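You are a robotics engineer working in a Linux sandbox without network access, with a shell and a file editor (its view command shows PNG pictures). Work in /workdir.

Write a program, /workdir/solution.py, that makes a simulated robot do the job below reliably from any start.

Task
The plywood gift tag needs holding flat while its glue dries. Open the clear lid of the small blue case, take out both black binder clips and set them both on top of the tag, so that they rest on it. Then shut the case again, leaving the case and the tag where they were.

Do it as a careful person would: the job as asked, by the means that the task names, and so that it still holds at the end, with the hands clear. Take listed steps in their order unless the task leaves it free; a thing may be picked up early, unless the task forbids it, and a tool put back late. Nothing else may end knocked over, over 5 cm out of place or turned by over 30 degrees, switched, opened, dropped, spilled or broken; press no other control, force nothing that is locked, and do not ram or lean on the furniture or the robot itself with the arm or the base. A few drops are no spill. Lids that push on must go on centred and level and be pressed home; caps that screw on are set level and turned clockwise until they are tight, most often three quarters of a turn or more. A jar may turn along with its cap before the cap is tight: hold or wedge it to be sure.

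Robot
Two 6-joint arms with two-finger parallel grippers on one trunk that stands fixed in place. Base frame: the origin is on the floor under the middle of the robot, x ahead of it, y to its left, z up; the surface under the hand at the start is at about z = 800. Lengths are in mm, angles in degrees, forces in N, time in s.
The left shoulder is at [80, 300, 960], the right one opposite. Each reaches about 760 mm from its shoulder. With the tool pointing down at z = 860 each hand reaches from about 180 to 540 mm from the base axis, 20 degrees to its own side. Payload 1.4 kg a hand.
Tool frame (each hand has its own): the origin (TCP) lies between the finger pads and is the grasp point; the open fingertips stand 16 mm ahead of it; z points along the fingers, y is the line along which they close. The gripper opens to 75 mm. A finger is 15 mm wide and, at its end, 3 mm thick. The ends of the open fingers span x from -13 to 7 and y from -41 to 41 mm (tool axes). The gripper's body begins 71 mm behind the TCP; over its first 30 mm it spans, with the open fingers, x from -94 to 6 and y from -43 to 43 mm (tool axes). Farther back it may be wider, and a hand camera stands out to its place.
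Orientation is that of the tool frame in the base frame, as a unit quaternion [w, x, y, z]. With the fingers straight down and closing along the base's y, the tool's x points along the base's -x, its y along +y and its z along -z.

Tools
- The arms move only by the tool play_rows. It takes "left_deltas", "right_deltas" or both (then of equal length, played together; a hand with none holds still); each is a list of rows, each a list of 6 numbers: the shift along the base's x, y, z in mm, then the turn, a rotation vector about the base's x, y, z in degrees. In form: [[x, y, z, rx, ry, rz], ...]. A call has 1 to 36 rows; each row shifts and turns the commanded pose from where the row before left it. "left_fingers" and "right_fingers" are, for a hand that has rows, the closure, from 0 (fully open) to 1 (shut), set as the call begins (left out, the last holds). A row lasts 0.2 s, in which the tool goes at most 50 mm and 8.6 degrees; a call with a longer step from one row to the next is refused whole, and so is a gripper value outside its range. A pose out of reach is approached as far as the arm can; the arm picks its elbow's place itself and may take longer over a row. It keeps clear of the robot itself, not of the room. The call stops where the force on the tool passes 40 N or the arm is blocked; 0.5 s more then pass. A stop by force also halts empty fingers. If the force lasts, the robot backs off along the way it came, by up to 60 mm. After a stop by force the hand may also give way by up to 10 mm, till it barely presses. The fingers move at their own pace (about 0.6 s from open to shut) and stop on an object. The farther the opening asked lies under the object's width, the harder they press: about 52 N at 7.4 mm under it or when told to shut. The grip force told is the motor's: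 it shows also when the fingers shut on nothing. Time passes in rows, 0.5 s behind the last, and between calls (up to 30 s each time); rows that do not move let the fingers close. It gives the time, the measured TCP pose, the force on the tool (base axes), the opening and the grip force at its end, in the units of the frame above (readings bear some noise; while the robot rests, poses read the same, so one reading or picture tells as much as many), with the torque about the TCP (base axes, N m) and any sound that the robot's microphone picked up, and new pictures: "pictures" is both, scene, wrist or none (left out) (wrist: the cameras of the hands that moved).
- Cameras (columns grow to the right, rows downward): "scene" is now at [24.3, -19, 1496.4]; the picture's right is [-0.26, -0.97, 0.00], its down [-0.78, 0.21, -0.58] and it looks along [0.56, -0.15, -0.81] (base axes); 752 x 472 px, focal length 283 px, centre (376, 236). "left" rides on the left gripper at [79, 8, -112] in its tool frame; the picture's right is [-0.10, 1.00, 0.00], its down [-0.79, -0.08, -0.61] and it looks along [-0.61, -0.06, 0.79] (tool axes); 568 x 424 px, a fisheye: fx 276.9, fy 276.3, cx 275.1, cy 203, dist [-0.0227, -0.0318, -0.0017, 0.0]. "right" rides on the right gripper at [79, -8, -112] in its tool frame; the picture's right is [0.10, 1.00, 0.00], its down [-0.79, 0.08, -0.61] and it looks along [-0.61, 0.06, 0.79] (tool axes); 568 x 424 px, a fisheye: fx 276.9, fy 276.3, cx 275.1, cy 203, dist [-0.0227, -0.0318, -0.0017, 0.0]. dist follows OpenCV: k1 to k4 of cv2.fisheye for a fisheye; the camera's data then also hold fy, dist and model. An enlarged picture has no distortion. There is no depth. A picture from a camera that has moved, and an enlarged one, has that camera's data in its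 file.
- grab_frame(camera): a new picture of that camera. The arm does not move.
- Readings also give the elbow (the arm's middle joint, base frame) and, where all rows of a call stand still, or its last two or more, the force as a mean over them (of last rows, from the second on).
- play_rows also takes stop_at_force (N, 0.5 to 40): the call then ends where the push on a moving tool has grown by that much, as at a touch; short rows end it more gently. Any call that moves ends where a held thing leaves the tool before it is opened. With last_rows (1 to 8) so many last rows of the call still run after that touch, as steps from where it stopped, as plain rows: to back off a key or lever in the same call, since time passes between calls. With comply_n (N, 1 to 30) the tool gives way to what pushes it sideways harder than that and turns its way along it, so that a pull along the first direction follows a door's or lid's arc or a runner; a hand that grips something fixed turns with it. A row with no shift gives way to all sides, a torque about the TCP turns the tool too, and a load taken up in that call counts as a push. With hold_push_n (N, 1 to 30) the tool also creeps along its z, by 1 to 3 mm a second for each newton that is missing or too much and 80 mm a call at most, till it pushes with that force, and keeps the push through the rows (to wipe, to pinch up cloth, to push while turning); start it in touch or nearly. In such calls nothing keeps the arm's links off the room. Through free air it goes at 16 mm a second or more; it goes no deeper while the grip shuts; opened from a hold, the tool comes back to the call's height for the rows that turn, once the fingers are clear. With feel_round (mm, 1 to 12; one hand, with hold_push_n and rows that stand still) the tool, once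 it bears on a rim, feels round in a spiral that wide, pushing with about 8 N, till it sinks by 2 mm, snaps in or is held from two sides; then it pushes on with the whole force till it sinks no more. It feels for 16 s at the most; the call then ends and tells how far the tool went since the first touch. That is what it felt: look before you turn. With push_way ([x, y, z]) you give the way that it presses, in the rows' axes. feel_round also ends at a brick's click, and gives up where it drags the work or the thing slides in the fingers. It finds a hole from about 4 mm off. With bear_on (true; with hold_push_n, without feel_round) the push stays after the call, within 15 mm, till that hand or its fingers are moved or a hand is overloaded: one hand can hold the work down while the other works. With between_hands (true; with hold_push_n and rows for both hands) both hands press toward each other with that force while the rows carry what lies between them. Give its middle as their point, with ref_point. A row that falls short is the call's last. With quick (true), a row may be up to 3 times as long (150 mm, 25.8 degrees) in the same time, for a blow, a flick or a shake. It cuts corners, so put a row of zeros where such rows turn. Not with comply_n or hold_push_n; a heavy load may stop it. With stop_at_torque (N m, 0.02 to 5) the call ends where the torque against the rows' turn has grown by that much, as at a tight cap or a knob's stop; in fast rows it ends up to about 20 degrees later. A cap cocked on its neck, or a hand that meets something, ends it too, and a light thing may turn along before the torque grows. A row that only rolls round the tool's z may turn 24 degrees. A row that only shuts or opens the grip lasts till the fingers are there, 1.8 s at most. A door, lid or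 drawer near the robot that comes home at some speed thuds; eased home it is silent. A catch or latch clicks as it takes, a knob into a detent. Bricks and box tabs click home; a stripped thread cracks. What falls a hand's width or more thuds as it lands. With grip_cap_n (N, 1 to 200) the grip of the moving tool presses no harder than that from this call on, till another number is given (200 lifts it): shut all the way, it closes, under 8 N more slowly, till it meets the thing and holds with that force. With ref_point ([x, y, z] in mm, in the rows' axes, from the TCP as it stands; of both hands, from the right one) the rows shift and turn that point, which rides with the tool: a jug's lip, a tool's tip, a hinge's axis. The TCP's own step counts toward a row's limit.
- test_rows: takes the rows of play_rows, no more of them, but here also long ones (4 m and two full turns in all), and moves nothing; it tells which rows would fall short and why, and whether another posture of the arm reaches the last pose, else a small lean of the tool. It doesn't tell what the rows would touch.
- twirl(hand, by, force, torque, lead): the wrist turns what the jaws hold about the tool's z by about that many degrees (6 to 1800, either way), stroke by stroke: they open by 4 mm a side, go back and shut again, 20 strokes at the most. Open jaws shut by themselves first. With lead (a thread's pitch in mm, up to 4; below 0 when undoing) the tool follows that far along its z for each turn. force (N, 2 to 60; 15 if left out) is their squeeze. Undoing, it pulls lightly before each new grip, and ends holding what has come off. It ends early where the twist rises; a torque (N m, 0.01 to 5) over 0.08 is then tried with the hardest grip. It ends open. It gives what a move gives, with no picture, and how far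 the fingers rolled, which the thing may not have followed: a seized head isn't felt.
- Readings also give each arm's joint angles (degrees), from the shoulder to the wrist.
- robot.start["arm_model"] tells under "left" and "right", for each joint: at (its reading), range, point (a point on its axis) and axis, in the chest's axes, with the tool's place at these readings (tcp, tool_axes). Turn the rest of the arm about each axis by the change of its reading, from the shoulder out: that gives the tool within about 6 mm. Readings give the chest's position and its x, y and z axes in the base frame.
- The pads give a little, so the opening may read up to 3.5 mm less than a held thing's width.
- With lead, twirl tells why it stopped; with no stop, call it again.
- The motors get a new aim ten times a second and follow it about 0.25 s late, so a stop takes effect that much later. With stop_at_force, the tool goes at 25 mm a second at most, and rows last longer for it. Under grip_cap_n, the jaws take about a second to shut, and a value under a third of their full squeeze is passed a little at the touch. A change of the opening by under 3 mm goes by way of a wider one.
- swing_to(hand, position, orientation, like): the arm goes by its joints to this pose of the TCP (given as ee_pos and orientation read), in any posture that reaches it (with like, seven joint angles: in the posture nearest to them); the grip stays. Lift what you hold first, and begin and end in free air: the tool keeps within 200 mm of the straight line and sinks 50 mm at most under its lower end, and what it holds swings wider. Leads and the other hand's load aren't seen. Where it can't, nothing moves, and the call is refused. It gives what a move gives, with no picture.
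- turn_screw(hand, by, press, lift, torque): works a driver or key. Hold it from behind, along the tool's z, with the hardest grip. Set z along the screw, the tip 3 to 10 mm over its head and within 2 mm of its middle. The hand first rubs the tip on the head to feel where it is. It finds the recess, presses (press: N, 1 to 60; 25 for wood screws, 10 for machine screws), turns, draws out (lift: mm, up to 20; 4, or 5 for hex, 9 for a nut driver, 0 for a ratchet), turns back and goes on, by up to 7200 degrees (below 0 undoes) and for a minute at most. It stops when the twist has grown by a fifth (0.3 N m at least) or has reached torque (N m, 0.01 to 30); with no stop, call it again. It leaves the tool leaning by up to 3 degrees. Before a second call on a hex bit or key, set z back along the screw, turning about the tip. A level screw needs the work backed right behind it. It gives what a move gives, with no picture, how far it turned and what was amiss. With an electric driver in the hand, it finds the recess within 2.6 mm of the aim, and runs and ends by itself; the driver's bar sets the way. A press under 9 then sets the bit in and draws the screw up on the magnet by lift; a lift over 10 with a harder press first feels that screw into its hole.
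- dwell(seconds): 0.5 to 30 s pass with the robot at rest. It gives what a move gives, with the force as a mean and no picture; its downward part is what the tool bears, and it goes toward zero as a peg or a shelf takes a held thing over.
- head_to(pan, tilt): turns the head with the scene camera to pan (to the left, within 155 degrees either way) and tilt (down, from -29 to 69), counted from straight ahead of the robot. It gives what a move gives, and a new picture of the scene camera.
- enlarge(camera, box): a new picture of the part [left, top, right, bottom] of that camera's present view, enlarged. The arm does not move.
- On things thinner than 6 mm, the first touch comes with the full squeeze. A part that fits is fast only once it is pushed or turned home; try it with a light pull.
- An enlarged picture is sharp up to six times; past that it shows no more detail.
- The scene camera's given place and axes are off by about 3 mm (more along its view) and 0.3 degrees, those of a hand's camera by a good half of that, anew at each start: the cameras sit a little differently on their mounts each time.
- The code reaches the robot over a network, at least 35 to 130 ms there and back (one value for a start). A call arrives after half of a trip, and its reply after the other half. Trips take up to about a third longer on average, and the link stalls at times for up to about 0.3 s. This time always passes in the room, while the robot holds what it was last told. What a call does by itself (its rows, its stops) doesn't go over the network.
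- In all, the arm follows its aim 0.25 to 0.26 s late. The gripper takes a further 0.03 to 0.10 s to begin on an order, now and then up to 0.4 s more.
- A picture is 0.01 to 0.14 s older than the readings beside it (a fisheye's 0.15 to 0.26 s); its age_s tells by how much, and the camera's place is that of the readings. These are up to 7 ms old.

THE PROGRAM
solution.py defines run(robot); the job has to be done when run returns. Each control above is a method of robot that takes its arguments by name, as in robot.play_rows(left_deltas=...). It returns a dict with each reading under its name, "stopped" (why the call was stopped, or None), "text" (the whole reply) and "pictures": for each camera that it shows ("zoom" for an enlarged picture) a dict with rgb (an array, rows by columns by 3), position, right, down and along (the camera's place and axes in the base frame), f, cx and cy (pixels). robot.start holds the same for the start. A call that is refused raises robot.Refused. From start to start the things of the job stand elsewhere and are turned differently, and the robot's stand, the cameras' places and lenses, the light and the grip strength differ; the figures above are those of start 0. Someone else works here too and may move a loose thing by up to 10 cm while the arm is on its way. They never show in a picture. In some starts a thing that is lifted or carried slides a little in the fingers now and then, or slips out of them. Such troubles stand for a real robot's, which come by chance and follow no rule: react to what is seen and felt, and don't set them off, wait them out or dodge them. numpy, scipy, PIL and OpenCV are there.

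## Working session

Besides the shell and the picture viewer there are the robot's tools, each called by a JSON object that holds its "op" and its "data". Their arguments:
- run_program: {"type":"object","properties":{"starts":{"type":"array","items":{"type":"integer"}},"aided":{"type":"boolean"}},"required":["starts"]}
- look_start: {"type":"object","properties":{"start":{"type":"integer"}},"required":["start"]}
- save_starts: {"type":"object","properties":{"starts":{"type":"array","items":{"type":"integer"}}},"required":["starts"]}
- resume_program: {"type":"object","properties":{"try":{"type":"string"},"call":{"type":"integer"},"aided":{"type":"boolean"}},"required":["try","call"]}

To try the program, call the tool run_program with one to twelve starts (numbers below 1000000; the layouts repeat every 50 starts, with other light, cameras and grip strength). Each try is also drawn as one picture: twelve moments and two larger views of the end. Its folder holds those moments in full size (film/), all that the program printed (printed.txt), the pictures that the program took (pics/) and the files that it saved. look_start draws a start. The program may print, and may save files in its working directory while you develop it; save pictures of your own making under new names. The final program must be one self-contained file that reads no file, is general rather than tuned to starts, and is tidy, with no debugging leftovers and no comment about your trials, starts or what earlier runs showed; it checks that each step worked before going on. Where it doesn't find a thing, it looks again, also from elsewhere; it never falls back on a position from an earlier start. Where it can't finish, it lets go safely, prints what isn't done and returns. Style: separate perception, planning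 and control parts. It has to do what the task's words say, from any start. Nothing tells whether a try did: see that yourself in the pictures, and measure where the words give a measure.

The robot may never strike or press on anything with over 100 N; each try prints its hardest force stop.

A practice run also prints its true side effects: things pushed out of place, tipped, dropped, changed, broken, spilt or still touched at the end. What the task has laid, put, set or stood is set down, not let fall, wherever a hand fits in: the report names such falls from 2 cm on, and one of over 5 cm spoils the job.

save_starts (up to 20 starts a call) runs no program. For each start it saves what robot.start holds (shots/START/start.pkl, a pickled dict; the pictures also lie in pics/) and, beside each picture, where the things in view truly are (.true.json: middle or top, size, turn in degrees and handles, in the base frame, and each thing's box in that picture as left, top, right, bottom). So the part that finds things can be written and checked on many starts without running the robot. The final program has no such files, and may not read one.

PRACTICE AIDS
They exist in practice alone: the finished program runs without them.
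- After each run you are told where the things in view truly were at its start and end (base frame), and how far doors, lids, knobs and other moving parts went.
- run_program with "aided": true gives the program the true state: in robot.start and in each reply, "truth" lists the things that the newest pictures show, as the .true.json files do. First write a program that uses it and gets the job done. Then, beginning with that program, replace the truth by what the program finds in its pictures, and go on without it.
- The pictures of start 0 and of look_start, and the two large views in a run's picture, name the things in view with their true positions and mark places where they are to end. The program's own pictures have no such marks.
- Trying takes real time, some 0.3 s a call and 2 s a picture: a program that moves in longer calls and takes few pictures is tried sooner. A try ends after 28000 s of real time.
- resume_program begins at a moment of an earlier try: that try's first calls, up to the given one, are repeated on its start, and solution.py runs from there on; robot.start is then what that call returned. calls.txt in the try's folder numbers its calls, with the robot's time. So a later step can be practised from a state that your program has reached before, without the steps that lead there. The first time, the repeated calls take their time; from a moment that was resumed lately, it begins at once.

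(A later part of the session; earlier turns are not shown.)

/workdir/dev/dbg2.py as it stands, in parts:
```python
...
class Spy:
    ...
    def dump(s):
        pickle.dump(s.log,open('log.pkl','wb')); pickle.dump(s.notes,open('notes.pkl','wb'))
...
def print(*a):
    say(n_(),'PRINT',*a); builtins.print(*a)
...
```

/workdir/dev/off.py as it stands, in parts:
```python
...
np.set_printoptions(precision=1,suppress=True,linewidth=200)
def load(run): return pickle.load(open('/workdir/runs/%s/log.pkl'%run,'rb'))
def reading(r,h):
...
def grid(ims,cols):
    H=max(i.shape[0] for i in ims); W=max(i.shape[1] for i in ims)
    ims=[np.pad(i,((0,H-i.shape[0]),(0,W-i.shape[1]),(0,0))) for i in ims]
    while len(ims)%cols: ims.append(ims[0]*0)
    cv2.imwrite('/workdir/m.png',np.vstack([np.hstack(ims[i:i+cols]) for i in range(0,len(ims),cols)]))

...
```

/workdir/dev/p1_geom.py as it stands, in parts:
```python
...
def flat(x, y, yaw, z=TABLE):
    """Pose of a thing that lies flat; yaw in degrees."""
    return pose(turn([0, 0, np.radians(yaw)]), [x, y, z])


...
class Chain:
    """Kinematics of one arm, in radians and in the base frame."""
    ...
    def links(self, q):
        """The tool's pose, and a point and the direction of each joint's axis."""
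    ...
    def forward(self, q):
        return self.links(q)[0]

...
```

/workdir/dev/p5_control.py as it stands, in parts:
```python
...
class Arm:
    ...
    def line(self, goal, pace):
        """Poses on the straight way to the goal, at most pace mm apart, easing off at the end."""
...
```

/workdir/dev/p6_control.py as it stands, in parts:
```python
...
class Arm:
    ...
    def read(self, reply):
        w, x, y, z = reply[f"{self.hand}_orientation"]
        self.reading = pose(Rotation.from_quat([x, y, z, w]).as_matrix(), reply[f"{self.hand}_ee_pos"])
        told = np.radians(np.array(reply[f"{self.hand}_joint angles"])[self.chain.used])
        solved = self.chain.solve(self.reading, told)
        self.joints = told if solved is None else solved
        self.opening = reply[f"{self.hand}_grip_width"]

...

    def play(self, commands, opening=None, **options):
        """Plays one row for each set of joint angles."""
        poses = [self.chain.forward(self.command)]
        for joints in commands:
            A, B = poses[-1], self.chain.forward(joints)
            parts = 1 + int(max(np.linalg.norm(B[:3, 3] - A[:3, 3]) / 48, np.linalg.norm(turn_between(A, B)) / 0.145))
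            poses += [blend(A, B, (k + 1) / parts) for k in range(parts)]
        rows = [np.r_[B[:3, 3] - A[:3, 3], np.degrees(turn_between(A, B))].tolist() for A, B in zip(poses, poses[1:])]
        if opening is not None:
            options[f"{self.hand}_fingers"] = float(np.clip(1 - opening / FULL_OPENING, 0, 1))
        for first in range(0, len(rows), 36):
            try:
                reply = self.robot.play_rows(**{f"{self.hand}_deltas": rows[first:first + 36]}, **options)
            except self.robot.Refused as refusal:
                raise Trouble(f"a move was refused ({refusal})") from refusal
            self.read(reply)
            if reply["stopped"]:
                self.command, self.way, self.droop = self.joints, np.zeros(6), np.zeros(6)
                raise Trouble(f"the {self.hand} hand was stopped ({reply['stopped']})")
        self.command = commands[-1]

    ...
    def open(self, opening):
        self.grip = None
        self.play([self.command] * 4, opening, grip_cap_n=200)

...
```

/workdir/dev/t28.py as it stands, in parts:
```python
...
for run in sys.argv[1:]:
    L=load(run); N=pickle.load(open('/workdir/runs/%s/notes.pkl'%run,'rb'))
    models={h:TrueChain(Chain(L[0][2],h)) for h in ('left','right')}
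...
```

```bash
cd /workdir; cat runs/017_start3/say.txt | cut -c1-200 | head -120
```

```text
     mount [  76.7    6.6 -110.6]
   #2 t2 follow left 9 to [ 360.  380.  900. -180.] miss [ 0.4 -1.3  1.1] rot [-0.2  0.2  0. ] F [ 4.1 -0.6  0. ] w 75.0
     mount [  79.8   -7.9 -110.7]
   #4 t5 follow right 9 to [ 360. -380.  900. -180.] miss [0.5 0.  0.5] rot [ 0.1 -0.2  0.1] F [ 3.5 -0.7  0.1] w 75.0
#10 t6 survey 0 advance -8.96
     locate n=219 shift [-9.8 -0.6 -3.8] [-0.8 -3.4  1.7]
     locate n=239 shift [-5.7  4.8  0.8] [-1.  -0.3 -3.3]
     find_clips [('[431.9  73.3 802.    3.2]', 0.69), ('[431.9 123.4 802.    3.8]', 0.63), ('[ 546.7 -317.9  800.    98.6]', 0.38), ('[ 547.2 -342.7  800.    95.6]', 0.38)]
     fit_tag [ 475.   -24.   800.  -120.4] 0.85
     find_clips [('[432.6 124.3 802.    4.4]', 0.62), ('[432.6  74.6 802.    5.4]', 0.59), ('[ 520.4    5.5  800.  -177.5]', 0.35), ('[520.6 -35.7 800.  177.5]', 0.33)]
#12 t6 examine 0.9s case [431.2  99.3 800.   -0.2] lid 0.0 tag [ 475.   -24.   800.  -120.4] clips ['[432.6 124.3 802.    4.4]', '[432.6  74.6 802.    5.4]']
#12 t6 stroke ('left', 60) 0 -> 105 
   #13 t18 follow left 23 to [361.2  99.5 883.9 179.8] miss [-0.8  1.6 -0.8] rot [ 0.   0.1 -0.1] F [ 5.5 -2.6  0. ] w 48.0
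     locate n=211 shift [-1.1 -0.2 -0.2] [ 0.1  0.5 -0.4]
     hand fit case [431.2  99.3 800.   -0.2] -> [432.4  98.8 800.   -0.6] 0.63
   #15 t24 follow left 21 to [356.6  99.6 863.8  89.4] miss [ 0.3 -0.3  2.6] rot [-0.1 -0.5  0.3] F [0.4 1.4 2.2] w 48.0
     locate n=136 shift [-0.1 -1.2  0.1] [ 0.2 -0.2  0.5]
   #17 t27 follow left 8 to [384.6  99.3 847.8  89.4] miss [ 0.2 -1.2  0.7] rot [-0.5 -0.2 -0.4] F [-3.1  1.7  1.9] w 48.0
   #17 t27 settled miss [ 0.2 -1.2  0.7]
   #19 t37 follow left 44 to [497.3  98.1 937.1  89.4] miss [ 0.9 -0.9  0.8] rot [-0.3 -0.1  0.1] F [-3.6  2.6  0.6] w 48.0
   #21 t40 follow left 6 to [496.5  99.  968.4  89.3] miss [-0.8  0.1  1.2] rot [-0.1 -0.2 -0.2] F [-0.9  1.6 -3. ] w 48.0
   #22 t46 follow left 27 to [ 360.  380.  900. -180.] miss [-0.2  0.5  0.8] rot [ 0.  -0.1 -0.2] F [-0.3 -0.3  0.2] w 48.0
     fit_tag [ 475.   -24.   800.  -120.4] 0.84
     find_clips [('[438.4  73.7 802.    4.7]', 0.67), ('[438.8 123.9 802.    5.2]', 0.66), ('[ 520.1    5.3  800.  -177.5]', 0.37), ('[520.4 -21.9 800.  179.3]', 0.35)]
#23 t46 examine 0.8s case [437.4  98.8 800.   -0.4] lid 102.8 tag [ 475.   -24.   800.  -120.4] clips ['[438.4  73.7 802.    4.7]', '[438.8 123.9 802.    5.2]']
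#24 t46 plan 5.1s Grip(hand='left', pitch=20, heading=0, sag=0.0) room 3.0 to [380. -20. 800.   0.] slack -81.9 bare 194
   #25 t58 follow left 25 to [ 415.5   71.9  863.6 -175.3] miss [ 0.8  2.  -1.9] rot [0.2 0.2 0.1] F [-0.3  0.1  0.6] w 41.1
     locate n=211 shift [-0.1 -0.1 -1.6] [-0.1 -0.1 -0.2]
     hand fit clip [438.4  73.7 802.    4.7] -> [439.4  72.7 802.    2.6] 0.55
   #27 t61 follow left 10 to [ 416.4   71.7  821.6 -177.4] miss [-1.1 -0.5 -0.8] rot [ 0.1  0.1 -0.2] F [-0.7 -1.3  1.4] w 41.1
   #28 t62 settled miss [-0.1 -1.   0.9]
   #29 t65 hold 31.2
   #30 t67 follow left 8 to [ 416.4   71.7  864.6 -177.4] miss [ 2.1 -1.2  2.6] rot [-0.3 -0.2  0.1] F [ 0.4  0.7 -2.8] w 31.2
   #30 t67 hold 31.2
     sag 2.0 score 0.57 0.1s
   #32 t71 follow left 15 to [357.  -20.  845.6 180. ] miss [ 0.6  1.4 -0.6] rot [ 0.1 -0.1 -0. ] F [-1.1  1.5  3. ] w 31.2
   #32 t71 hold 31.2
     sag 0.2 score 0.52 0.1s
     locate n=257 shift [ 0.5 -0.1 -0.9] [-0.1 -0.  -0. ]
   #35 t74 follow left 6 to [ 357.   -20.   824.8 -180. ] miss [-0.7 -0.2 -1.2] rot [ 0.2 -0.  -0.3] F [ 0.3 -0.4  1.1] w 31.2
   #39 t78 settled miss [ 0.5 -0.   1.4]
   #40 t80 follow left 3 to [ 357.   -20.   819.8 -180. ] miss [-1.3  0.3  0.7] rot [ 0.2  0.2 -0.2] F [ 1.7 -0.7  1.7] w 31.2
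   #42 t83 follow left 6 to [ 357.   -19.5  849.9 -179.9] miss [ 0.6 -0.7  2.5] rot [-0.3 -0.3 -0.1] F [-0.6 -0.1 -1.7] w 38.1
   #43 t90 follow left 33 to [360. 380. 900. 180.] miss [-0.2 -0.5 -0.9] rot [-0.7  0.  -0.3] F [3.6 0.4 0.4] w 38.1
     fit_tag [ 475.   -23.8  800.  -120.6] 0.84
     find_clips [('[379. -21. 800.   0.]', 0.81), ('[438.7 123.7 802.    4.7]', 0.66), ('[544.5  -3.6 800.  -85.5]', 0.37), ('[520.7 -50.8 800.  176. ]', 0.36)]
#44 t90 examine 0.9s case [437.4  98.8 800.   -0.5] lid 103.0 tag [ 475.   -23.8  800.  -120.6] clips ['[379. -21. 800.   0.]', '[438.7 123.7 802.    4.7]']
#45 t90 plan 2.7s Grip(hand='right', pitch=25, heading=0, sag=0.0) room 36.7 to [485.1   5.1 803.   89.4] slack 4.2 bare 171
   #46 t100 follow right 28 to [354.7 -21.  861.5 180. ] miss [1.3 1.  2.6] rot [ 0.2 -0.7 -0.1] F [ 0.2 -0.4  0.7] w 41.1
     locate n=226 shift [-1.3 -1.8 -1.5] [-0.6  0.  -0.1]
     hand fit clip [379. -21. 800.   0.] -> [379.3 -21.  800.    0. ] 0.67
   #48 t104 follow right 9 to [ 355.   -21.   819.5 -180. ] miss [ 0.2  0.2 -0.2] rot [ 0.2 -0.1  0.1] F [-3.3 -4.2  3.1] w 41.1
   #48 t104 settled miss [ 0.2  0.2 -0.2]
   #49 t106 hold 30.9
   #50 t108 follow right 5 to [ 355.   -21.   843.5 -180. ] miss [-0.5  0.5  2. ] rot [ 0.2 -0.1  0.2] F [-1.2 -0.1 -3.4] w 30.9
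   #50 t108 hold 30.9
     sag 0.2 score 0.51 0.1s
   #52 t112 follow right 20 to [484.9 -19.2 846.7 -90.6] miss [-0.2 -0.  -1.1] rot [-0.1  0.1  0.3] F [-6.3 -3.3  0. ] w 30.9
   #52 t112 hold 30.9
     sag 0.0 score 0.41 0.1s
     locate n=161 shift [-0.1  1.4 -0.5] [ 0.1 -0.3  0.4]
     hand fit tag [ 475.   -23.8  800.  -120.6] -> [ 474.5  -24.3  800.  -119.4] 0.86
   #55 t115 follow right 6 to [484.3 -19.5 827.5 -89.4] miss [-0.4 -1.  -1. ] rot [-0.1  0.1  0.1] F [0.7 0.9 1.9] w 30.9
   #56 t116 settled miss [-0.3  0.   0.6]
   #57 t117 follow right 3 to [484.3 -19.5 822.5 -89.4] miss [-1.2  0.4 -1.8] rot [-0.   0.2  0.2] F [-0.8 -0.9  1.9] w 30.9
   #59 t121 follow right 6 to [485.6 -20.7 856.  -89.7] miss [0.9 0.7 2.2] rot [ 0.3 -0.4 -0. ] F [-0.8  0.1 -1.5] w 37.8
   #60 t128 follow right 30 to [ 360. -380.  900. -180.] miss [ 0.3 -0.1 -1.1] rot [-0.   0.1  0.2] F [5.2 0.4 0. ] w 37.8
     fit_tag [ 475.   -24.   800.  -120.2] 0.75
     find_clips [('[485.7   5.6 803.   87.1]', 0.75), ('[438.7 123.8 802.    5.1]', 0.65), ('[520.2 -27.4 800.  178.4]', 0.43), ('[520.8   6.1 800.  179.2]', 0.4)]
#61 t128 examine 1.0s case [437.4  98.8 800.   -0.4] lid 102.8 tag [ 475.   -24.   800.  -120.2] clips ['[485.7   5.6 803.   87.1]', '[438.7 123.8 802.    5.1]']
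#62 t128 plan 0.4s Grip(hand='left', pitch=20, heading=0, sag=0.0) room 7.2 to [471.3 -39.2 803.    9.8] slack 6.7 bare 184
   #63 t135 follow left 22 to [ 415.8  121.7  863.6 -174.9] miss [1.2 0.2 3.2] rot [-0.1 -0.3  0.1] F [ 4.2 -1.9  0.3] w 41.1
     locate n=214 shift [-1.4  0.9  2.3] [0.2 0.5 0.1]
     hand fit clip [438.7 123.8 802.    5.1] -> [440.2 123.  802.    4. ] 0.54
   #65 t138 follow left 10 to [ 417.3  121.4  821.6 -176. ] miss [ 0.  -0.4 -0.1] rot [ 0.1 -0.3 -0.3] F [-0.8 -0.2  2.1] w 41.1
   #65 t138 settled miss [ 0.  -0.4 -0.1]
   #66 t141 hold 30.9
   #67 t143 follow left 8 to [ 417.3  121.4  864.6 -176. ] miss [1.3 0.3 1.4] rot [-0.  -0.4  0.2] F [-0.4  0.3 -2.5] w 30.9
   #67 t143 hold 30.9
     sag 1.5 score 0.57 0.1s
   #69 t149 follow left 25 to [ 448.7  -43.1  848.1 -170.2] miss [-0.6 -0.1 -1.4] rot [ 0.1  0.2 -0. ] F [ 0.7 -1.9  0.3] w 30.9
   #69 t149 hold 30.9
     sag 1.7 score 0.56 0.1s
     locate n=213 shift [-0.6 -1.7 -3.6] [-0.1 -0.4 -0.2]
     hand fit tag [ 475.   -24.   800.  -120.2] -> [ 474.5  -24.3  800.  -120.6] 0.83
   #72 t151 follow left 5 to [ 448.1  -43.3  829.3 -170.6] miss [-2.8  1.7 -8.5] rot [ 0.6  0.9 -0.3] F [ 1.6 -2.2  0.5] w 30.9
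#72 t151 PRINT Looking again, as the left hand met something on its way down
#72 t151 WITHDRAW
  #73 STOP stopped in row 2 (left hand): the force on the tool changed by as much as was asked; the commanded pose now lies on the row's line, as far along as the tool got
   #75 t156 follow left 6 to [ 450.8  -44.4  864.5 -169.9] miss [ 1.6 -2.3  9.4] rot [-0.6 -0.9 -0. ] F [ 1.1 -2.1 -1.5] w 41.1
#75 t156 PRINT Looking again, as the left hand finds no way to [360. 380. 900.]
#75 t156 WITHDRAW
#76 t157 PRINT Looking again, as the left hand finds no way to [360. 380. 900.]
#76 t157 WITHDRAW
#77 t159 PRINT Looking again, as the left hand finds no way to [360. 380. 900.]
#77 t159 WITHDRAW
#78 t161 PRINT Looking again, as the left hand finds no way to [360. 380. 900.]
#78 t161 WITHDRAW
#79 t162 PRINT Looking again, as the left hand finds no way to [360. 380. 900.]
#79 t162 WITHDRAW
#80 t164 PRINT Looking again, as the left hand finds no way to [360. 380. 900.]
#80 t164 WITHDRAW
#81 t166 PRINT Looking again, as the left hand finds no way to [360. 380. 900.]
#81 t166 WITHDRAW
#82 t168 PRINT Looking again, as the left hand finds no way to [360. 380. 900.]
#82 t168 WITHDRAW
#83 t169 PRINT Looking again, as the left hand finds no way to [360. 380. 900.]
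#83 t169 WITHDRAW
#84 t171 WITHDRAW
#85 t173 PRINT Not done, as the left hand finds no way to [360. 380. 900.]. Last seen: 1 of the two clips not on the tag, the case open.
#85 t173 END
```

```bash
cd /workdir/dev; cat > t30.py <<'E'
exec(open('off.py').read())
import matplotlib; matplotlib.use('Agg'); import matplotlib.pyplot as plt
rows=[]
for d in sorted(glob.glob('../runs/01[6-9]*')+glob.glob('../runs/0[2-9]*')):
    try: notes=pickle.load(open(d+'/notes.pkl','rb')); log=pickle.load(open(d+'/log.pkl','rb'))
    except Exception: continue
    ch={h:Chain(log[0][2],h) for h in ('left','right')}
    last={}
    for kind,i,k in notes:
        if kind!='play': continue
        h=k['hand']; q=k['joints']; 
        prev=last.get(h); last[h]=q
        if prev is None: continue
        T,pts,axes=ch[h].links(q)
        rows.append(dict(run=d.split('/')[-1],h=h,i=i,q=q,dq=q-prev,e=k['command']-q,way=k['way'],T=T,pts=pts,axes=axes,n=k['n'],commands=k['commands']))
pickle.dump(rows,open('/tmp/rows.pkl','wb'))
print(len(rows))
fig,ax=plt.subplots(2,3,figsize=(18,11))
for j in range(6):
    a=ax.flat[j]
    for r in rows:
        if abs(r['dq'][j])<np.radians(0.3): continue
        reach=np.linalg.norm((r['T'][:3,3]-r['pts'][1])[:2])
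        a.plot(reach,np.degrees(r['e'][j]),'o' if r['h']=='left' else 'x',color='r' if r['way'][j]>0 else 'b',ms=4)
    a.set_title('joint %d'%j); a.grid()
plt.tight_layout(); plt.savefig('/workdir/m.png',dpi=80)
E
python3 t30.py
```

```text
Traceback (most recent call last):
  File "/workdir/dev/t30.py", line 2, in <module>
    import matplotlib; matplotlib.use('Agg'); import matplotlib.pyplot as plt
    ^^^^^^^^^^^^^^^^^
ModuleNotFoundError: No module named 'matplotlib'
```

```bash
cd /workdir/dev; cat > plot.py <<'E'
import cv2,numpy as np
def scatter(series,title='',W=560,H=400,xr=None,yr=None):
    im=np.full((H,W,3),255,np.uint8)
    X=np.concatenate([np.ravel(s[0]) for s in series]); Y=np.concatenate([np.ravel(s[1]) for s in series])
    xr=xr or (X.min(),X.max()); yr=yr or (Y.min(),Y.max())
    def px(x,y): return int(50+(x-xr[0])/(xr[1]-xr[0]+1e-9)*(W-60)),int(H-25-(y-yr[0])/(yr[1]-yr[0]+1e-9)*(H-50))
    for t in np.linspace(*xr,6): cv2.line(im,px(t,yr[0]),px(t,yr[1]),(220,220,220)); cv2.putText(im,'%.3g'%t,(px(t,yr[0])[0]-15,H-8),0,.4,(0,0,0))
    for t in np.linspace(*yr,7): cv2.line(im,px(xr[0],t),px(xr[1],t),(220,220,220)); cv2.putText(im,'%.2g'%t,(2,px(xr[0],t)[1]),0,.4,(0,0,0))
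    for s in series:
        for x,y in zip(s[0],s[1]): cv2.circle(im,px(x,y),2,s[2],-1)
    cv2.putText(im,title,(60,15),0,.5,(0,0,0)); return im
E
python3 - <<'E'
s=open('/workdir/dev/t30.py').read()
s=s.replace("import matplotlib; matplotlib.use('Agg'); import matplotlib.pyplot as plt","from plot import scatter")
s=s[:s.index('fig,ax')]+'''ims=[]
for j in range(6):
    S=[]
    for h,w,c in (('left',1,(0,0,255)),('left',-1,(255,0,0)),('right',1,(0,160,255)),('right',-1,(0,160,0))):
        R=[r for r in rows if r['h']==h and r['way'][j]==w and abs(r['dq'][j])>np.radians(0.3)]
        S.append(([np.linalg.norm((r['T'][:3,3]-r['pts'][1])[:2]) for r in R],[np.degrees(r['e'][j]) for r in R],c))
    ims.append(scatter(S,'joint %d'%j,yr=(-1.5,1.5)))
grid(ims,3)
'''
open('/workdir/dev/t30.py','w').write(s)
E
python3 t30.py
```

```text
475
```

View /workdir/m.png

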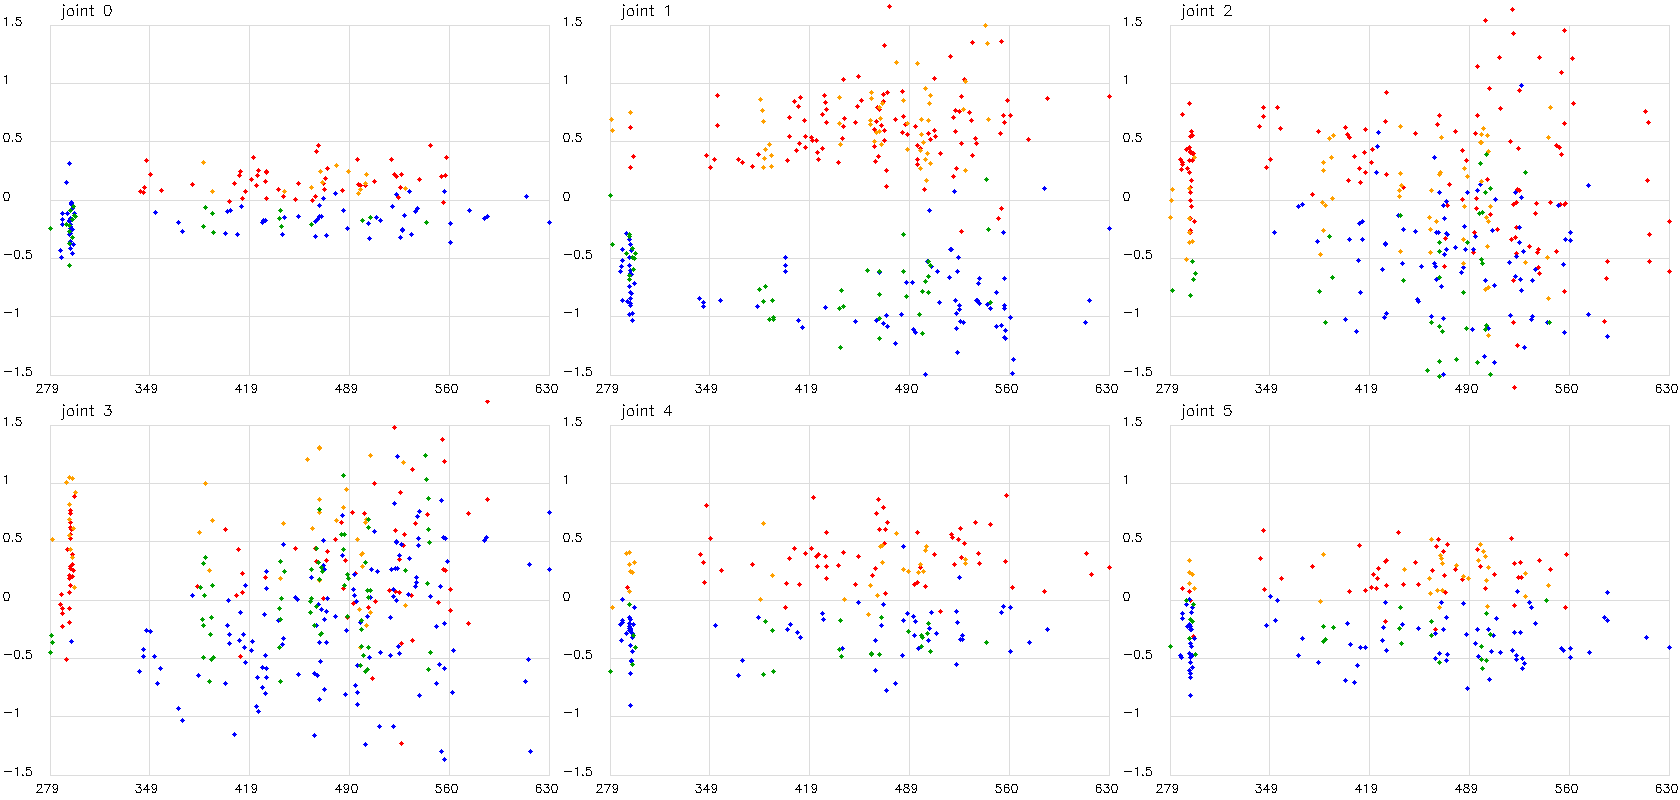

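```bash
cd /workdir/dev; cat > t31.py <<'E'
exec(open('off.py').read())
np.set_printoptions(precision=2,suppress=True,linewidth=220,floatmode='fixed',sign=' ')
rows=pickle.load(open('/tmp/rows.pkl','rb'))
run,h=sys.argv[1:3]
log=load(run); ch=Chain(log[0][2],h)
for r in rows:
    if r['run']==run and r['h']==h:
        C=ch.forward(r['q']+r['e']); told=np.array(log[r['i']][2][h+'_joint angles'])[ch.used]
        print('%3d n%2d'%(r['i'],r['n']),'q',np.degrees(r['q']).round().astype(int),'dq',' '.join('%5.1f'%v for v in np.degrees(r['dq'])),''.join('+' if w>0 else '-' for w in r['way']),'e',np.degrees(r['e']),'cart',(C[:3,3]-r['T'][:3,3]).round(1), 'q-told',' '.join('%4.1f'%v for v in np.degrees(r['q'])-told))
E
python3 t31.py 017_start7 right; python3 t31.py 017_start3 left | tail -32 | head -24
```

```text
 26 n33 q [  38   58   46   64  100   35] dq  51.3  37.6 -53.5   2.7  10.4  48.6 ++-+++ e [ 0.06  1.17 -1.39  0.52  0.23  0.34] cart [ 1.30  1.10 -3.70] q-told -0.0 -0.1  0.2 -0.2 -0.0  0.1
 28 n10 q [ 38  58  54  53  99  32] dq   0.1   0.5   8.5 -10.1  -1.2  -2.9 +++--- e [ 0.11  0.42  0.50 -0.57 -0.40 -0.40] cart [-2.20  0.70 -5.80] q-told -0.0  0.1 -0.2  0.1  0.0 -0.0
 29 n 8 q [ 38  58  55  53  99  32] dq  -0.0  -0.2   0.3  -0.4  -0.1  -0.1 +++--- e [ 0.12  0.60  0.16 -0.17 -0.26 -0.26] cart [-2.40  0.30 -5.90] q-told -0.0 -0.0  0.0 -0.0 -0.0 -0.1
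 30 n 8 q [ 38  57  46  62  99  32] dq  -0.3  -0.6  -8.3   9.0  -0.0  -0.2 ---+-- e [-0.04 -1.14 -0.11  0.29 -0.22 -0.02] cart [  0.70   0.90  10.30] q-told  0.0  0.1 -0.1  0.0 -0.0 -0.0
 32 n14 q [ 22  42  78  46  79 -27] dq -15.9 -15.2  31.5 -15.9 -20.0 -58.4 --+--- e [-0.16 -0.93  0.03 -0.08 -0.42 -0.25] cart [ 2.10  0.60  7.10] q-told -0.1  0.1 -0.1  0.1 -0.1 -0.0
 35 n 5 q [ 22  43  79  43  79 -27] dq  -0.1   1.2   1.6  -2.7  -0.1  -0.3 -++--- e [-0.33  0.88  0.08 -0.41 -0.49 -0.41] cart [-0.00 -1.60 -6.90] q-told -0.0  0.1 -0.2  0.1 -0.0 -0.0
 36 n 3 q [ 22  44  79  43  79 -27] dq  -0.1   0.4   0.0  -0.3  -0.0  -0.1 -++--- e [-0.33  0.66  0.07 -0.36 -0.49 -0.38] cart [ 0.20 -1.50 -5.20] q-told  0.0  0.1 -0.1  0.0 -0.0 -0.1
 37 n 3 q [ 22  44  80  42  79 -27] dq  -0.2  -0.1   0.5  -0.7  -0.1  -0.3 --+--- e [-0.19 -0.23 -0.44  0.33 -0.41 -0.06] cart [ 1.70  0.30  3.80] q-told  0.0 -0.0 -0.1 -0.1  0.1 -0.0
 38 n 3 q [ 22  44  80  42  79 -27] dq   0.0  -0.0   0.0   0.0  -0.0  -0.1 --+--- e [-0.20 -0.46 -0.42  0.31 -0.53  0.03] cart [ 2.00  0.80  5.50] q-told  0.0 -0.0 -0.0 -0.0  0.1 -0.1
 39 n 3 q [ 22  44  80  42  78 -27] dq  -0.1   0.0  -0.1   0.1  -0.5  -0.0 --+--- e [-0.09 -0.72 -0.33  0.23 -0.18  0.08] cart [ 2.50  0.80  7.00] q-told -0.1  0.1 -0.1  0.0 -0.0 -0.0
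 40 n 2 q [ 22  44  80  42  79 -27] dq   0.3   0.1   0.0  -0.7   0.6   0.4 ++--++ e [ 0.07  1.02 -0.62  0.25  0.00  0.26] cart [-0.40  0.60 -5.20] q-told  0.1  0.0  0.0 -0.0  0.0 -0.0
 41 n 4 q [ 22  44  80  42  79 -27] dq  -0.1   0.0  -0.0   0.0  -0.1  -0.1 ++--++ e [ 0.17  1.00 -0.59  0.21  0.14  0.34] cart [-0.60  1.00 -5.20] q-told -0.0  0.1 -0.0  0.0 -0.1 -0.0
 42 n 6 q [ 22  42  76  47  79 -27] dq   0.0  -1.9  -3.4   5.5   0.0   0.0 +--+++ e [ 0.17 -0.91 -0.69  0.65  0.25  0.27] cart [  2.00   1.60  10.00] q-told -0.0  0.0 -0.0 -0.0 -0.1 -0.0
 43 n24 q [-13  23  95  64  89 -11] dq -35.2 -18.6  18.9  17.2  10.3  16.4 --++++ e [-0.22 -0.30 -0.27  0.81  0.31  0.34] cart [-2.10 -1.40  3.30] q-told -0.0  0.0 -0.0 -0.1 -0.1  0.0
 46 n36 q [  43   65   31   66  104   38] dq  56.7  42.2 -64.0   1.8  14.8  49.0 ++-+++ e [ 0.10  0.25  0.23 -0.05  0.32  0.03] cart [-0.80 -0.70 -3.40] q-told  0.0 -0.0 -0.1  0.0 -0.0  0.0
 48 n10 q [  43   64   44   55  104   39] dq   0.1  -1.4  12.2 -11.0   0.4   0.8 +++-++ e [ 0.12  1.01 -0.53  0.26  0.34  0.23] cart [-1.00 -0.60 -6.70] q-told -0.0 -0.1  0.2 -0.1 -0.1 -0.1
 49 n 8 q [  43   64   43   55  105   39] dq  -0.0   0.3  -0.2  -0.1   0.2   0.1 +++-++ e [ 0.14  0.74 -0.30  0.31  0.17  0.16] cart [-1.90 -0.50 -5.40] q-told -0.1  0.0 -0.0  0.0  0.0 -0.1
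 50 n 8 q [  43   65   32   66  104   39] dq  -0.0   1.1 -10.9  10.5  -0.1  -0.0 ++-+-+ e [ 0.13  0.77 -2.06  1.18 -0.23  0.17] cart [-0.40  2.40  2.40] q-told -0.1 -0.2  0.3 -0.1 -0.1 -0.1
 52 n34 q [ 16  43  78  40  78 -22] dq -26.9 -22.8  45.5 -25.7 -26.2 -61.0 -++--- e [-0.21  0.68 -0.25 -0.10 -0.47 -0.18] cart [ 0.60 -0.40 -4.00] q-told -0.0  0.0  0.0 -0.1  0.1  0.1
 55 n 5 q [ 16  44  80  37  79 -21] dq  -0.2   1.9   1.6  -3.2   0.4   0.9 -++-++ e [-0.14  0.64 -0.45 -0.02  0.12  0.06] cart [ 1.50 -1.10 -3.00] q-told  0.0  0.1 -0.1  0.1  0.0  0.0
 56 n 3 q [ 16  44  79  36  79 -21] dq   0.1  -0.1  -0.2  -0.7  -0.0  -0.1 +---++ e [ 0.10 -0.33 -0.91  0.44  0.16  0.15] cart [ 3.70  1.60  6.80] q-told -0.0  0.1 -0.0  0.0 -0.0 -0.0
 57 n 3 q [ 16  44  79  37  79 -21] dq  -0.0  -0.0   0.1   0.4   0.0  -0.0 +-++++ e [ 0.13 -0.41 -0.36  0.61  0.16  0.23] cart [ 0.10  0.90  4.60] q-told -0.0  0.0 -0.0 -0.0 -0.1 -0.1
 58 n 3 q [ 16  45  79  36  79 -21] dq   0.0   0.6  -0.1  -0.4   0.0   0.0 ++---+ e [ 0.14  0.50 -0.55 -0.22 -0.42  0.13] cart [ 1.90  3.20 -1.10] q-told -0.0 -0.0 -0.0  0.1  0.0 -0.1
 59 n 4 q [ 16  45  79  35  79 -21] dq   0.1  -0.0   0.1  -1.0  -0.0  -0.0 ++---+ e [ 0.07  0.52 -0.62  0.77 -0.38  0.14] cart [-1.50  1.40 -1.70] q-told -0.0  0.1 -0.0 -0.0 -0.0 -0.1
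 60 n 6 q [ 17  43  77  40  79 -21] dq   0.1  -2.2  -2.6   4.7  -0.0   0.3 +--+-+ e [ 0.14 -0.81 -1.38  1.31 -0.23 -0.06] cart [  2.70   2.70  12.70] q-told  0.0  0.0  0.0 -0.1 -0.1  0.1
 61 n24 q [-13  23  95  64  90 -10] dq -29.8 -19.3  18.4  24.1  11.0  10.3 --++++ e [-0.32 -0.49 -0.35  1.05  0.23  0.22] cart [-2.50 -1.70  4.70] q-told  0.1 -0.0  0.0 -0.1  0.1 -0.0
 64 n23 q [ 17  46  67  52  81 -23] dq  29.9  22.4 -28.5 -11.6  -9.0 -12.3 ++---- e [ 0.11  0.92 -1.05  0.26 -0.46 -0.31] cart [ 1.80  2.70 -2.50] q-told -0.0  0.0 -0.0 -0.0 -0.1 -0.1
 66 n10 q [ 17  48  72  45  80 -22] dq   0.1   2.3   5.4  -7.8  -0.2   0.4 +++--+ e [ 0.15  0.87  0.08  0.01 -0.21  0.52] cart [-3.30  1.30 -7.30] q-told  0.0  0.0  0.1 -0.2  0.0  0.1
 67 n 3 q [ 17  48  72  44  80 -22] dq  -0.0   0.2   0.3  -0.2  -0.1   0.3 +++--+ e [ 0.17  0.89 -0.15  0.18 -0.15  0.18] cart [-2.70  1.20 -6.50] q-told  0.0  0.1 -0.2  0.1 -0.0 -0.1
 68 n 8 q [ 17  48  72  44  80 -22] dq   0.0   0.2   0.0  -0.1   0.0   0.0 +++--+ e [ 0.14  0.71 -0.16  0.26 -0.16  0.17] cart [-2.50  1.10 -5.00] q-told  0.1  0.2 -0.2  0.2 -0.0 -0.1
 69 n 6 q [ 17  47  70  48  81 -22] dq   0.1  -1.6  -2.3   4.0   0.5   0.1 +--+++ e [-0.00 -0.60 -1.46  1.21 -0.13  0.06] cart [  3.30   1.40  11.30] q-told -0.0  0.1 -0.1  0.1  0.1  0.1
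 71 n 5 q [ 17  50  64  53  78 -32] dq   0.3   2.7  -5.7   4.5  -3.2  -9.8 ++-+-- e [ 0.22  0.79 -1.09  0.86 -0.47 -0.53] cart [-0.60  2.90 -1.60] q-told  0.1  0.0  0.0 -0.1  0.1  0.0
 74 n 5 q [ 17  51  67  49  78 -31] dq   0.2   1.0   2.8  -3.6   0.4   0.8 +++-++ e [ 0.26  0.58 -0.18 -0.06  0.04  0.08] cart [-0.90  2.00 -3.90] q-told  0.1 -0.0 -0.0  0.1  0.1  0.1
 75 n 3 q [ 17  51  67  49  78 -31] dq   0.1  -0.1   0.2  -0.5  -0.2  -0.1 +-+-++ e [ 0.24 -0.39 -0.39  0.32  0.19  0.17] cart [ 1.00  2.00  4.90] q-told -0.0  0.0  0.0 -0.0 -0.1 -0.1
 76 n 3 q [ 17  51  67  49  78 -31] dq   0.0   0.0  -0.0  -0.0   0.1   0.1 +-+-++ e [ 0.20 -0.59 -0.35  0.35  0.09  0.04] cart [ 1.20  1.90  6.30] q-told  0.0  0.0 -0.0 -0.1  0.1  0.1
 77 n 3 q [ 17  50  68  49  78 -31] dq   0.0  -0.1   0.2  -0.2  -0.0  -0.1 +-+-++ e [ 0.17 -0.68 -0.53  0.58  0.15  0.15] cart [ 1.40  1.60  7.80] q-told -0.0  0.0 -0.1  0.1 -0.1 -0.0
 78 n 3 q [ 17  50  68  49  78 -31] dq   0.0   0.0  -0.1   0.1   0.0   0.0 +-+-++ e [ 0.15 -0.92 -0.41  0.45  0.20  0.15] cart [ 2.00  1.40  9.20] q-told -0.0  0.0 -0.1  0.0 -0.0 -0.0
 79 n 2 q [ 17  50  68  48  78 -31] dq  -0.2   0.1   0.1  -0.6  -0.3  -0.0 -+---+ e [-0.08  0.96 -0.77  0.27 -0.15  0.17] cart [ 0.60 -0.00 -4.40] q-told  0.0 -0.0  0.0 -0.1  0.0  0.0
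 80 n 4 q [ 17  51  68  48  78 -31] dq   0.0   0.1  -0.0   0.1   0.0   0.0 -+---+ e [-0.11  0.87 -0.73  0.22 -0.16  0.16] cart [ 0.90 -0.10 -3.80] q-told -0.0 -0.0  0.1 -0.0  0.0  0.1
 81 n 6 q [ 17  49  64  53  78 -31] dq  -0.1  -1.8  -3.2   5.0  -0.1   0.2 ---+-+ e [-0.12 -0.61 -1.51  1.30 -0.19  0.07] cart [  3.00   0.50  11.70] q-told  0.0 -0.0 -0.0 -0.1 -0.1  0.1
 82 n24 q [-13  23  96  64  90 -10] dq -29.8 -25.8  31.3  10.9  12.1  20.4 --++++ e [-0.56 -0.32 -0.36  1.05  0.07  0.15] cart [-2.90 -2.60  3.80] q-told  0.1  0.0 -0.0  0.0  0.1  0.1
 27 n10 q [  33   37   93   37  102   32] dq  -0.5   3.6   4.3  -8.0  -0.5  -2.1 -++--- e [-0.09  0.54  0.54 -0.38 -0.21 -0.38] cart [-2.60  2.00 -6.00] q-told  0.0 -0.1  0.1 -0.1 -0.0  0.0
 28 n 3 q [  33   37   93   37  102   32] dq   0.1  -0.0   0.4  -0.4   0.1  -0.1 -++--- e [-0.15  0.60  0.17 -0.01 -0.44 -0.32] cart [-2.20  1.50 -5.00] q-told  0.1 -0.1  0.1 -0.1  0.1 -0.0
 29 n 8 q [  33   36   93   37  102   32] dq  -0.1  -0.0   0.1  -0.0  -0.3   0.1 -++--- e [-0.06  0.64  0.11  0.04 -0.18 -0.38] cart [-2.10  1.60 -5.00] q-told -0.0 -0.1  0.1 -0.2  0.0  0.0
 30 n 8 q [  33   33   89   45  102   32] dq   0.3  -3.4  -4.4   8.2   0.3  -0.2 +--++- e [ 0.12 -0.61 -1.02  0.60  0.14 -0.17] cart [ 3.20 -2.50  8.80] q-told  0.1 -0.1  0.1 -0.0 -0.1  0.0
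 32 n15 q [  47   38   84   47  105   44] dq  14.3   4.9  -4.5   1.9   2.8  11.9 +++-++ e [ 0.07  0.45  0.60 -0.53  0.40  0.08] cart [-1.00  1.90 -5.70] q-told  0.1  0.1 -0.0  0.0  0.0  0.1
 35 n 6 q [  47   39   87   43  105   44] dq  -0.2   1.3   2.5  -3.8  -0.0   0.1 -++-++ e [-0.09  0.68  0.41 -0.41  0.45  0.04] cart [-0.20  3.10 -6.50] q-told  0.0 -0.0  0.1  0.0  0.0 -0.0
 36 n 3 q [  47   39   87   43  105   44] dq  -0.0   0.1   0.1  -0.1   0.2   0.1 -++-++ e [-0.07  0.68  0.34 -0.31  0.20 -0.02] cart [-0.80  2.50 -6.30] q-told  0.0 -0.0  0.1 -0.1 -0.1 -0.0
 37 n 3 q [  47   39   87   43  106   44] dq   0.3   0.1   0.2  -0.1   0.2   0.1 +++-++ e [ 0.02  0.60  0.13 -0.23  0.00 -0.09] cart [-0.90  0.90 -4.80] q-told  0.1 -0.0  0.2 -0.2  0.1 -0.0
 38 n 3 q [  47   39   87   43  105   44] dq  -0.0   0.0  -0.0  -0.1  -0.1  -0.0 +-+-++ e [ 0.06 -0.47  0.17 -0.18  0.18 -0.04] cart [ 0.60 -0.50  2.70] q-told  0.0 -0.0  0.1 -0.0 -0.1 -0.1
 39 n 3 q [  47   40   87   43  105   44] dq  -0.0   0.0  -0.1   0.0   0.0   0.1 +-+-++ e [ 0.08 -0.65  0.23 -0.22  0.23 -0.14] cart [ 0.80 -0.70  3.80] q-told -0.0  0.0 -0.0  0.0 -0.1  0.0
 40 n 3 q [  47   40   87   42  105   44] dq  -0.2   0.4   0.4  -1.2  -0.2  -0.4 -++--- e [-0.12  0.55  0.24  0.13 -0.28 -0.41] cart [-2.20  2.90 -5.00] q-told -0.0 -0.0  0.0 -0.1 -0.0 -0.0
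 41 n 4 q [  47   40   87   42  105   44] dq   0.1   0.2  -0.1   0.4  -0.0   0.0 -++--- e [-0.18  0.33  0.36 -0.30 -0.26 -0.42] cart [-0.80  2.10 -3.90] q-told  0.0  0.0  0.0  0.0 -0.0 -0.0
 42 n 6 q [  47   38   84   48  105   44] dq  -0.0  -2.1  -3.6   6.2  -0.0   0.1 ---+-- e [-0.18 -1.09 -0.18  0.07 -0.25 -0.34] cart [ 2.40 -1.30  8.70] q-told  0.0 -0.0  0.0  0.0 -0.0  0.1
 43 n33 q [-12  23  95  65  91 -13] dq -58.9 -14.7  11.1  16.7 -13.8 -57.1 --++-- e [-0.37 -0.63  0.41  0.27 -0.90 -0.81] cart [-2.60 -0.50  1.90] q-told  0.0 -0.0  0.0  0.0  0.1  0.0
 63 n22 q [  27   28   97   41  101   29] dq  38.9   4.7   2.3 -23.6   9.7  42.0 +++-++ e [ 0.13  0.29  0.04  0.04  0.30  0.29] cart [-0.80  0.20 -2.00] q-told  0.1 -0.1  0.1 -0.0  0.1  0.0
 65 n10 q [  27   32  101   33  101   28] dq  -0.2   4.0   3.7  -8.6  -0.4  -1.0 -++--- e [-0.09  0.39  0.59 -0.64 -0.15 -0.54] cart [-1.70  1.50 -4.80] q-told -0.0 -0.0  0.0 -0.0 -0.1  0.1
 66 n 8 q [  27   32  101   33  101   28] dq   0.0   0.0   0.1  -0.2   0.0  -0.2 -++--- e [-0.14  0.36  0.49 -0.40 -0.18 -0.33] cart [-1.90  1.70 -4.30] q-told  0.0 -0.0  0.0  0.0  0.0  0.1
 67 n 8 q [  27   28   96   41  101   28] dq   0.1  -3.8  -4.5   8.5  -0.1  -0.2 +--+-- e [ 0.16 -0.91 -0.36  0.12 -0.06 -0.14] cart [ 2.20 -2.50  7.70] q-told -0.0 -0.0 -0.1  0.0 -0.1 -0.0
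 69 n25 q [  42   63   38   68  106   48] dq  14.7  34.8 -58.2  27.4   5.8  20.4 --+--- e [-0.20 -0.52  0.17 -0.15 -0.35 -0.25] cart [ 1.20  0.20  3.70] q-told  0.1 -0.0  0.0 -0.0  0.1  0.0
 72 n 5 q [  42   62   42   65  106   48] dq  -0.2  -0.7   3.5  -3.3  -0.2  -0.0 --+--- e [-0.18 -0.09  0.96 -0.49 -0.42 -0.51] cart [-1.20  1.90 -3.60] q-told  0.0 -0.1  0.2 -0.2  0.1  0.0
 74 n 4 q [  42   62   43   64  106   48] dq  -0.0  -0.2   1.6  -1.4   0.0   0.1 ------ e [-0.02 -0.09 -0.20  0.29 -0.16 -0.01] cart [-0.30 -0.10  1.60] q-told  0.0  0.1 -0.1  0.0  0.1  0.1
 75 n 6 q [  41   63   35   71  106   48] dq  -0.1   1.3  -7.9   7.6  -0.1  -0.1 -+-+-- e [ 0.10  0.09 -1.34  0.74  0.11  0.07] cart [ 1.00 -1.70  5.20] q-told  0.0 -0.2  0.3 -0.2 -0.0  0.1
 76 n 4 q [  41   63   35   71  106   48] dq  -0.0   0.0  -0.1   0.0  -0.0  -0.0 -+-+-- e [ 0.11  0.05 -1.26  0.70  0.11  0.07] cart [ 0.90 -1.70  5.20] q-told  0.0 -0.1  0.4 -0.1 -0.0  0.1
 77 n 4 q [  41   64   35   72  106   48] dq   0.0   0.0  -0.1   0.1   0.0   0.0 -+-+-- e [ 0.10  0.00 -1.12  0.61  0.11  0.07] cart [ 0.90 -1.60  5.00] q-told  0.0 -0.1  0.2 -0.0 -0.0  0.1
```

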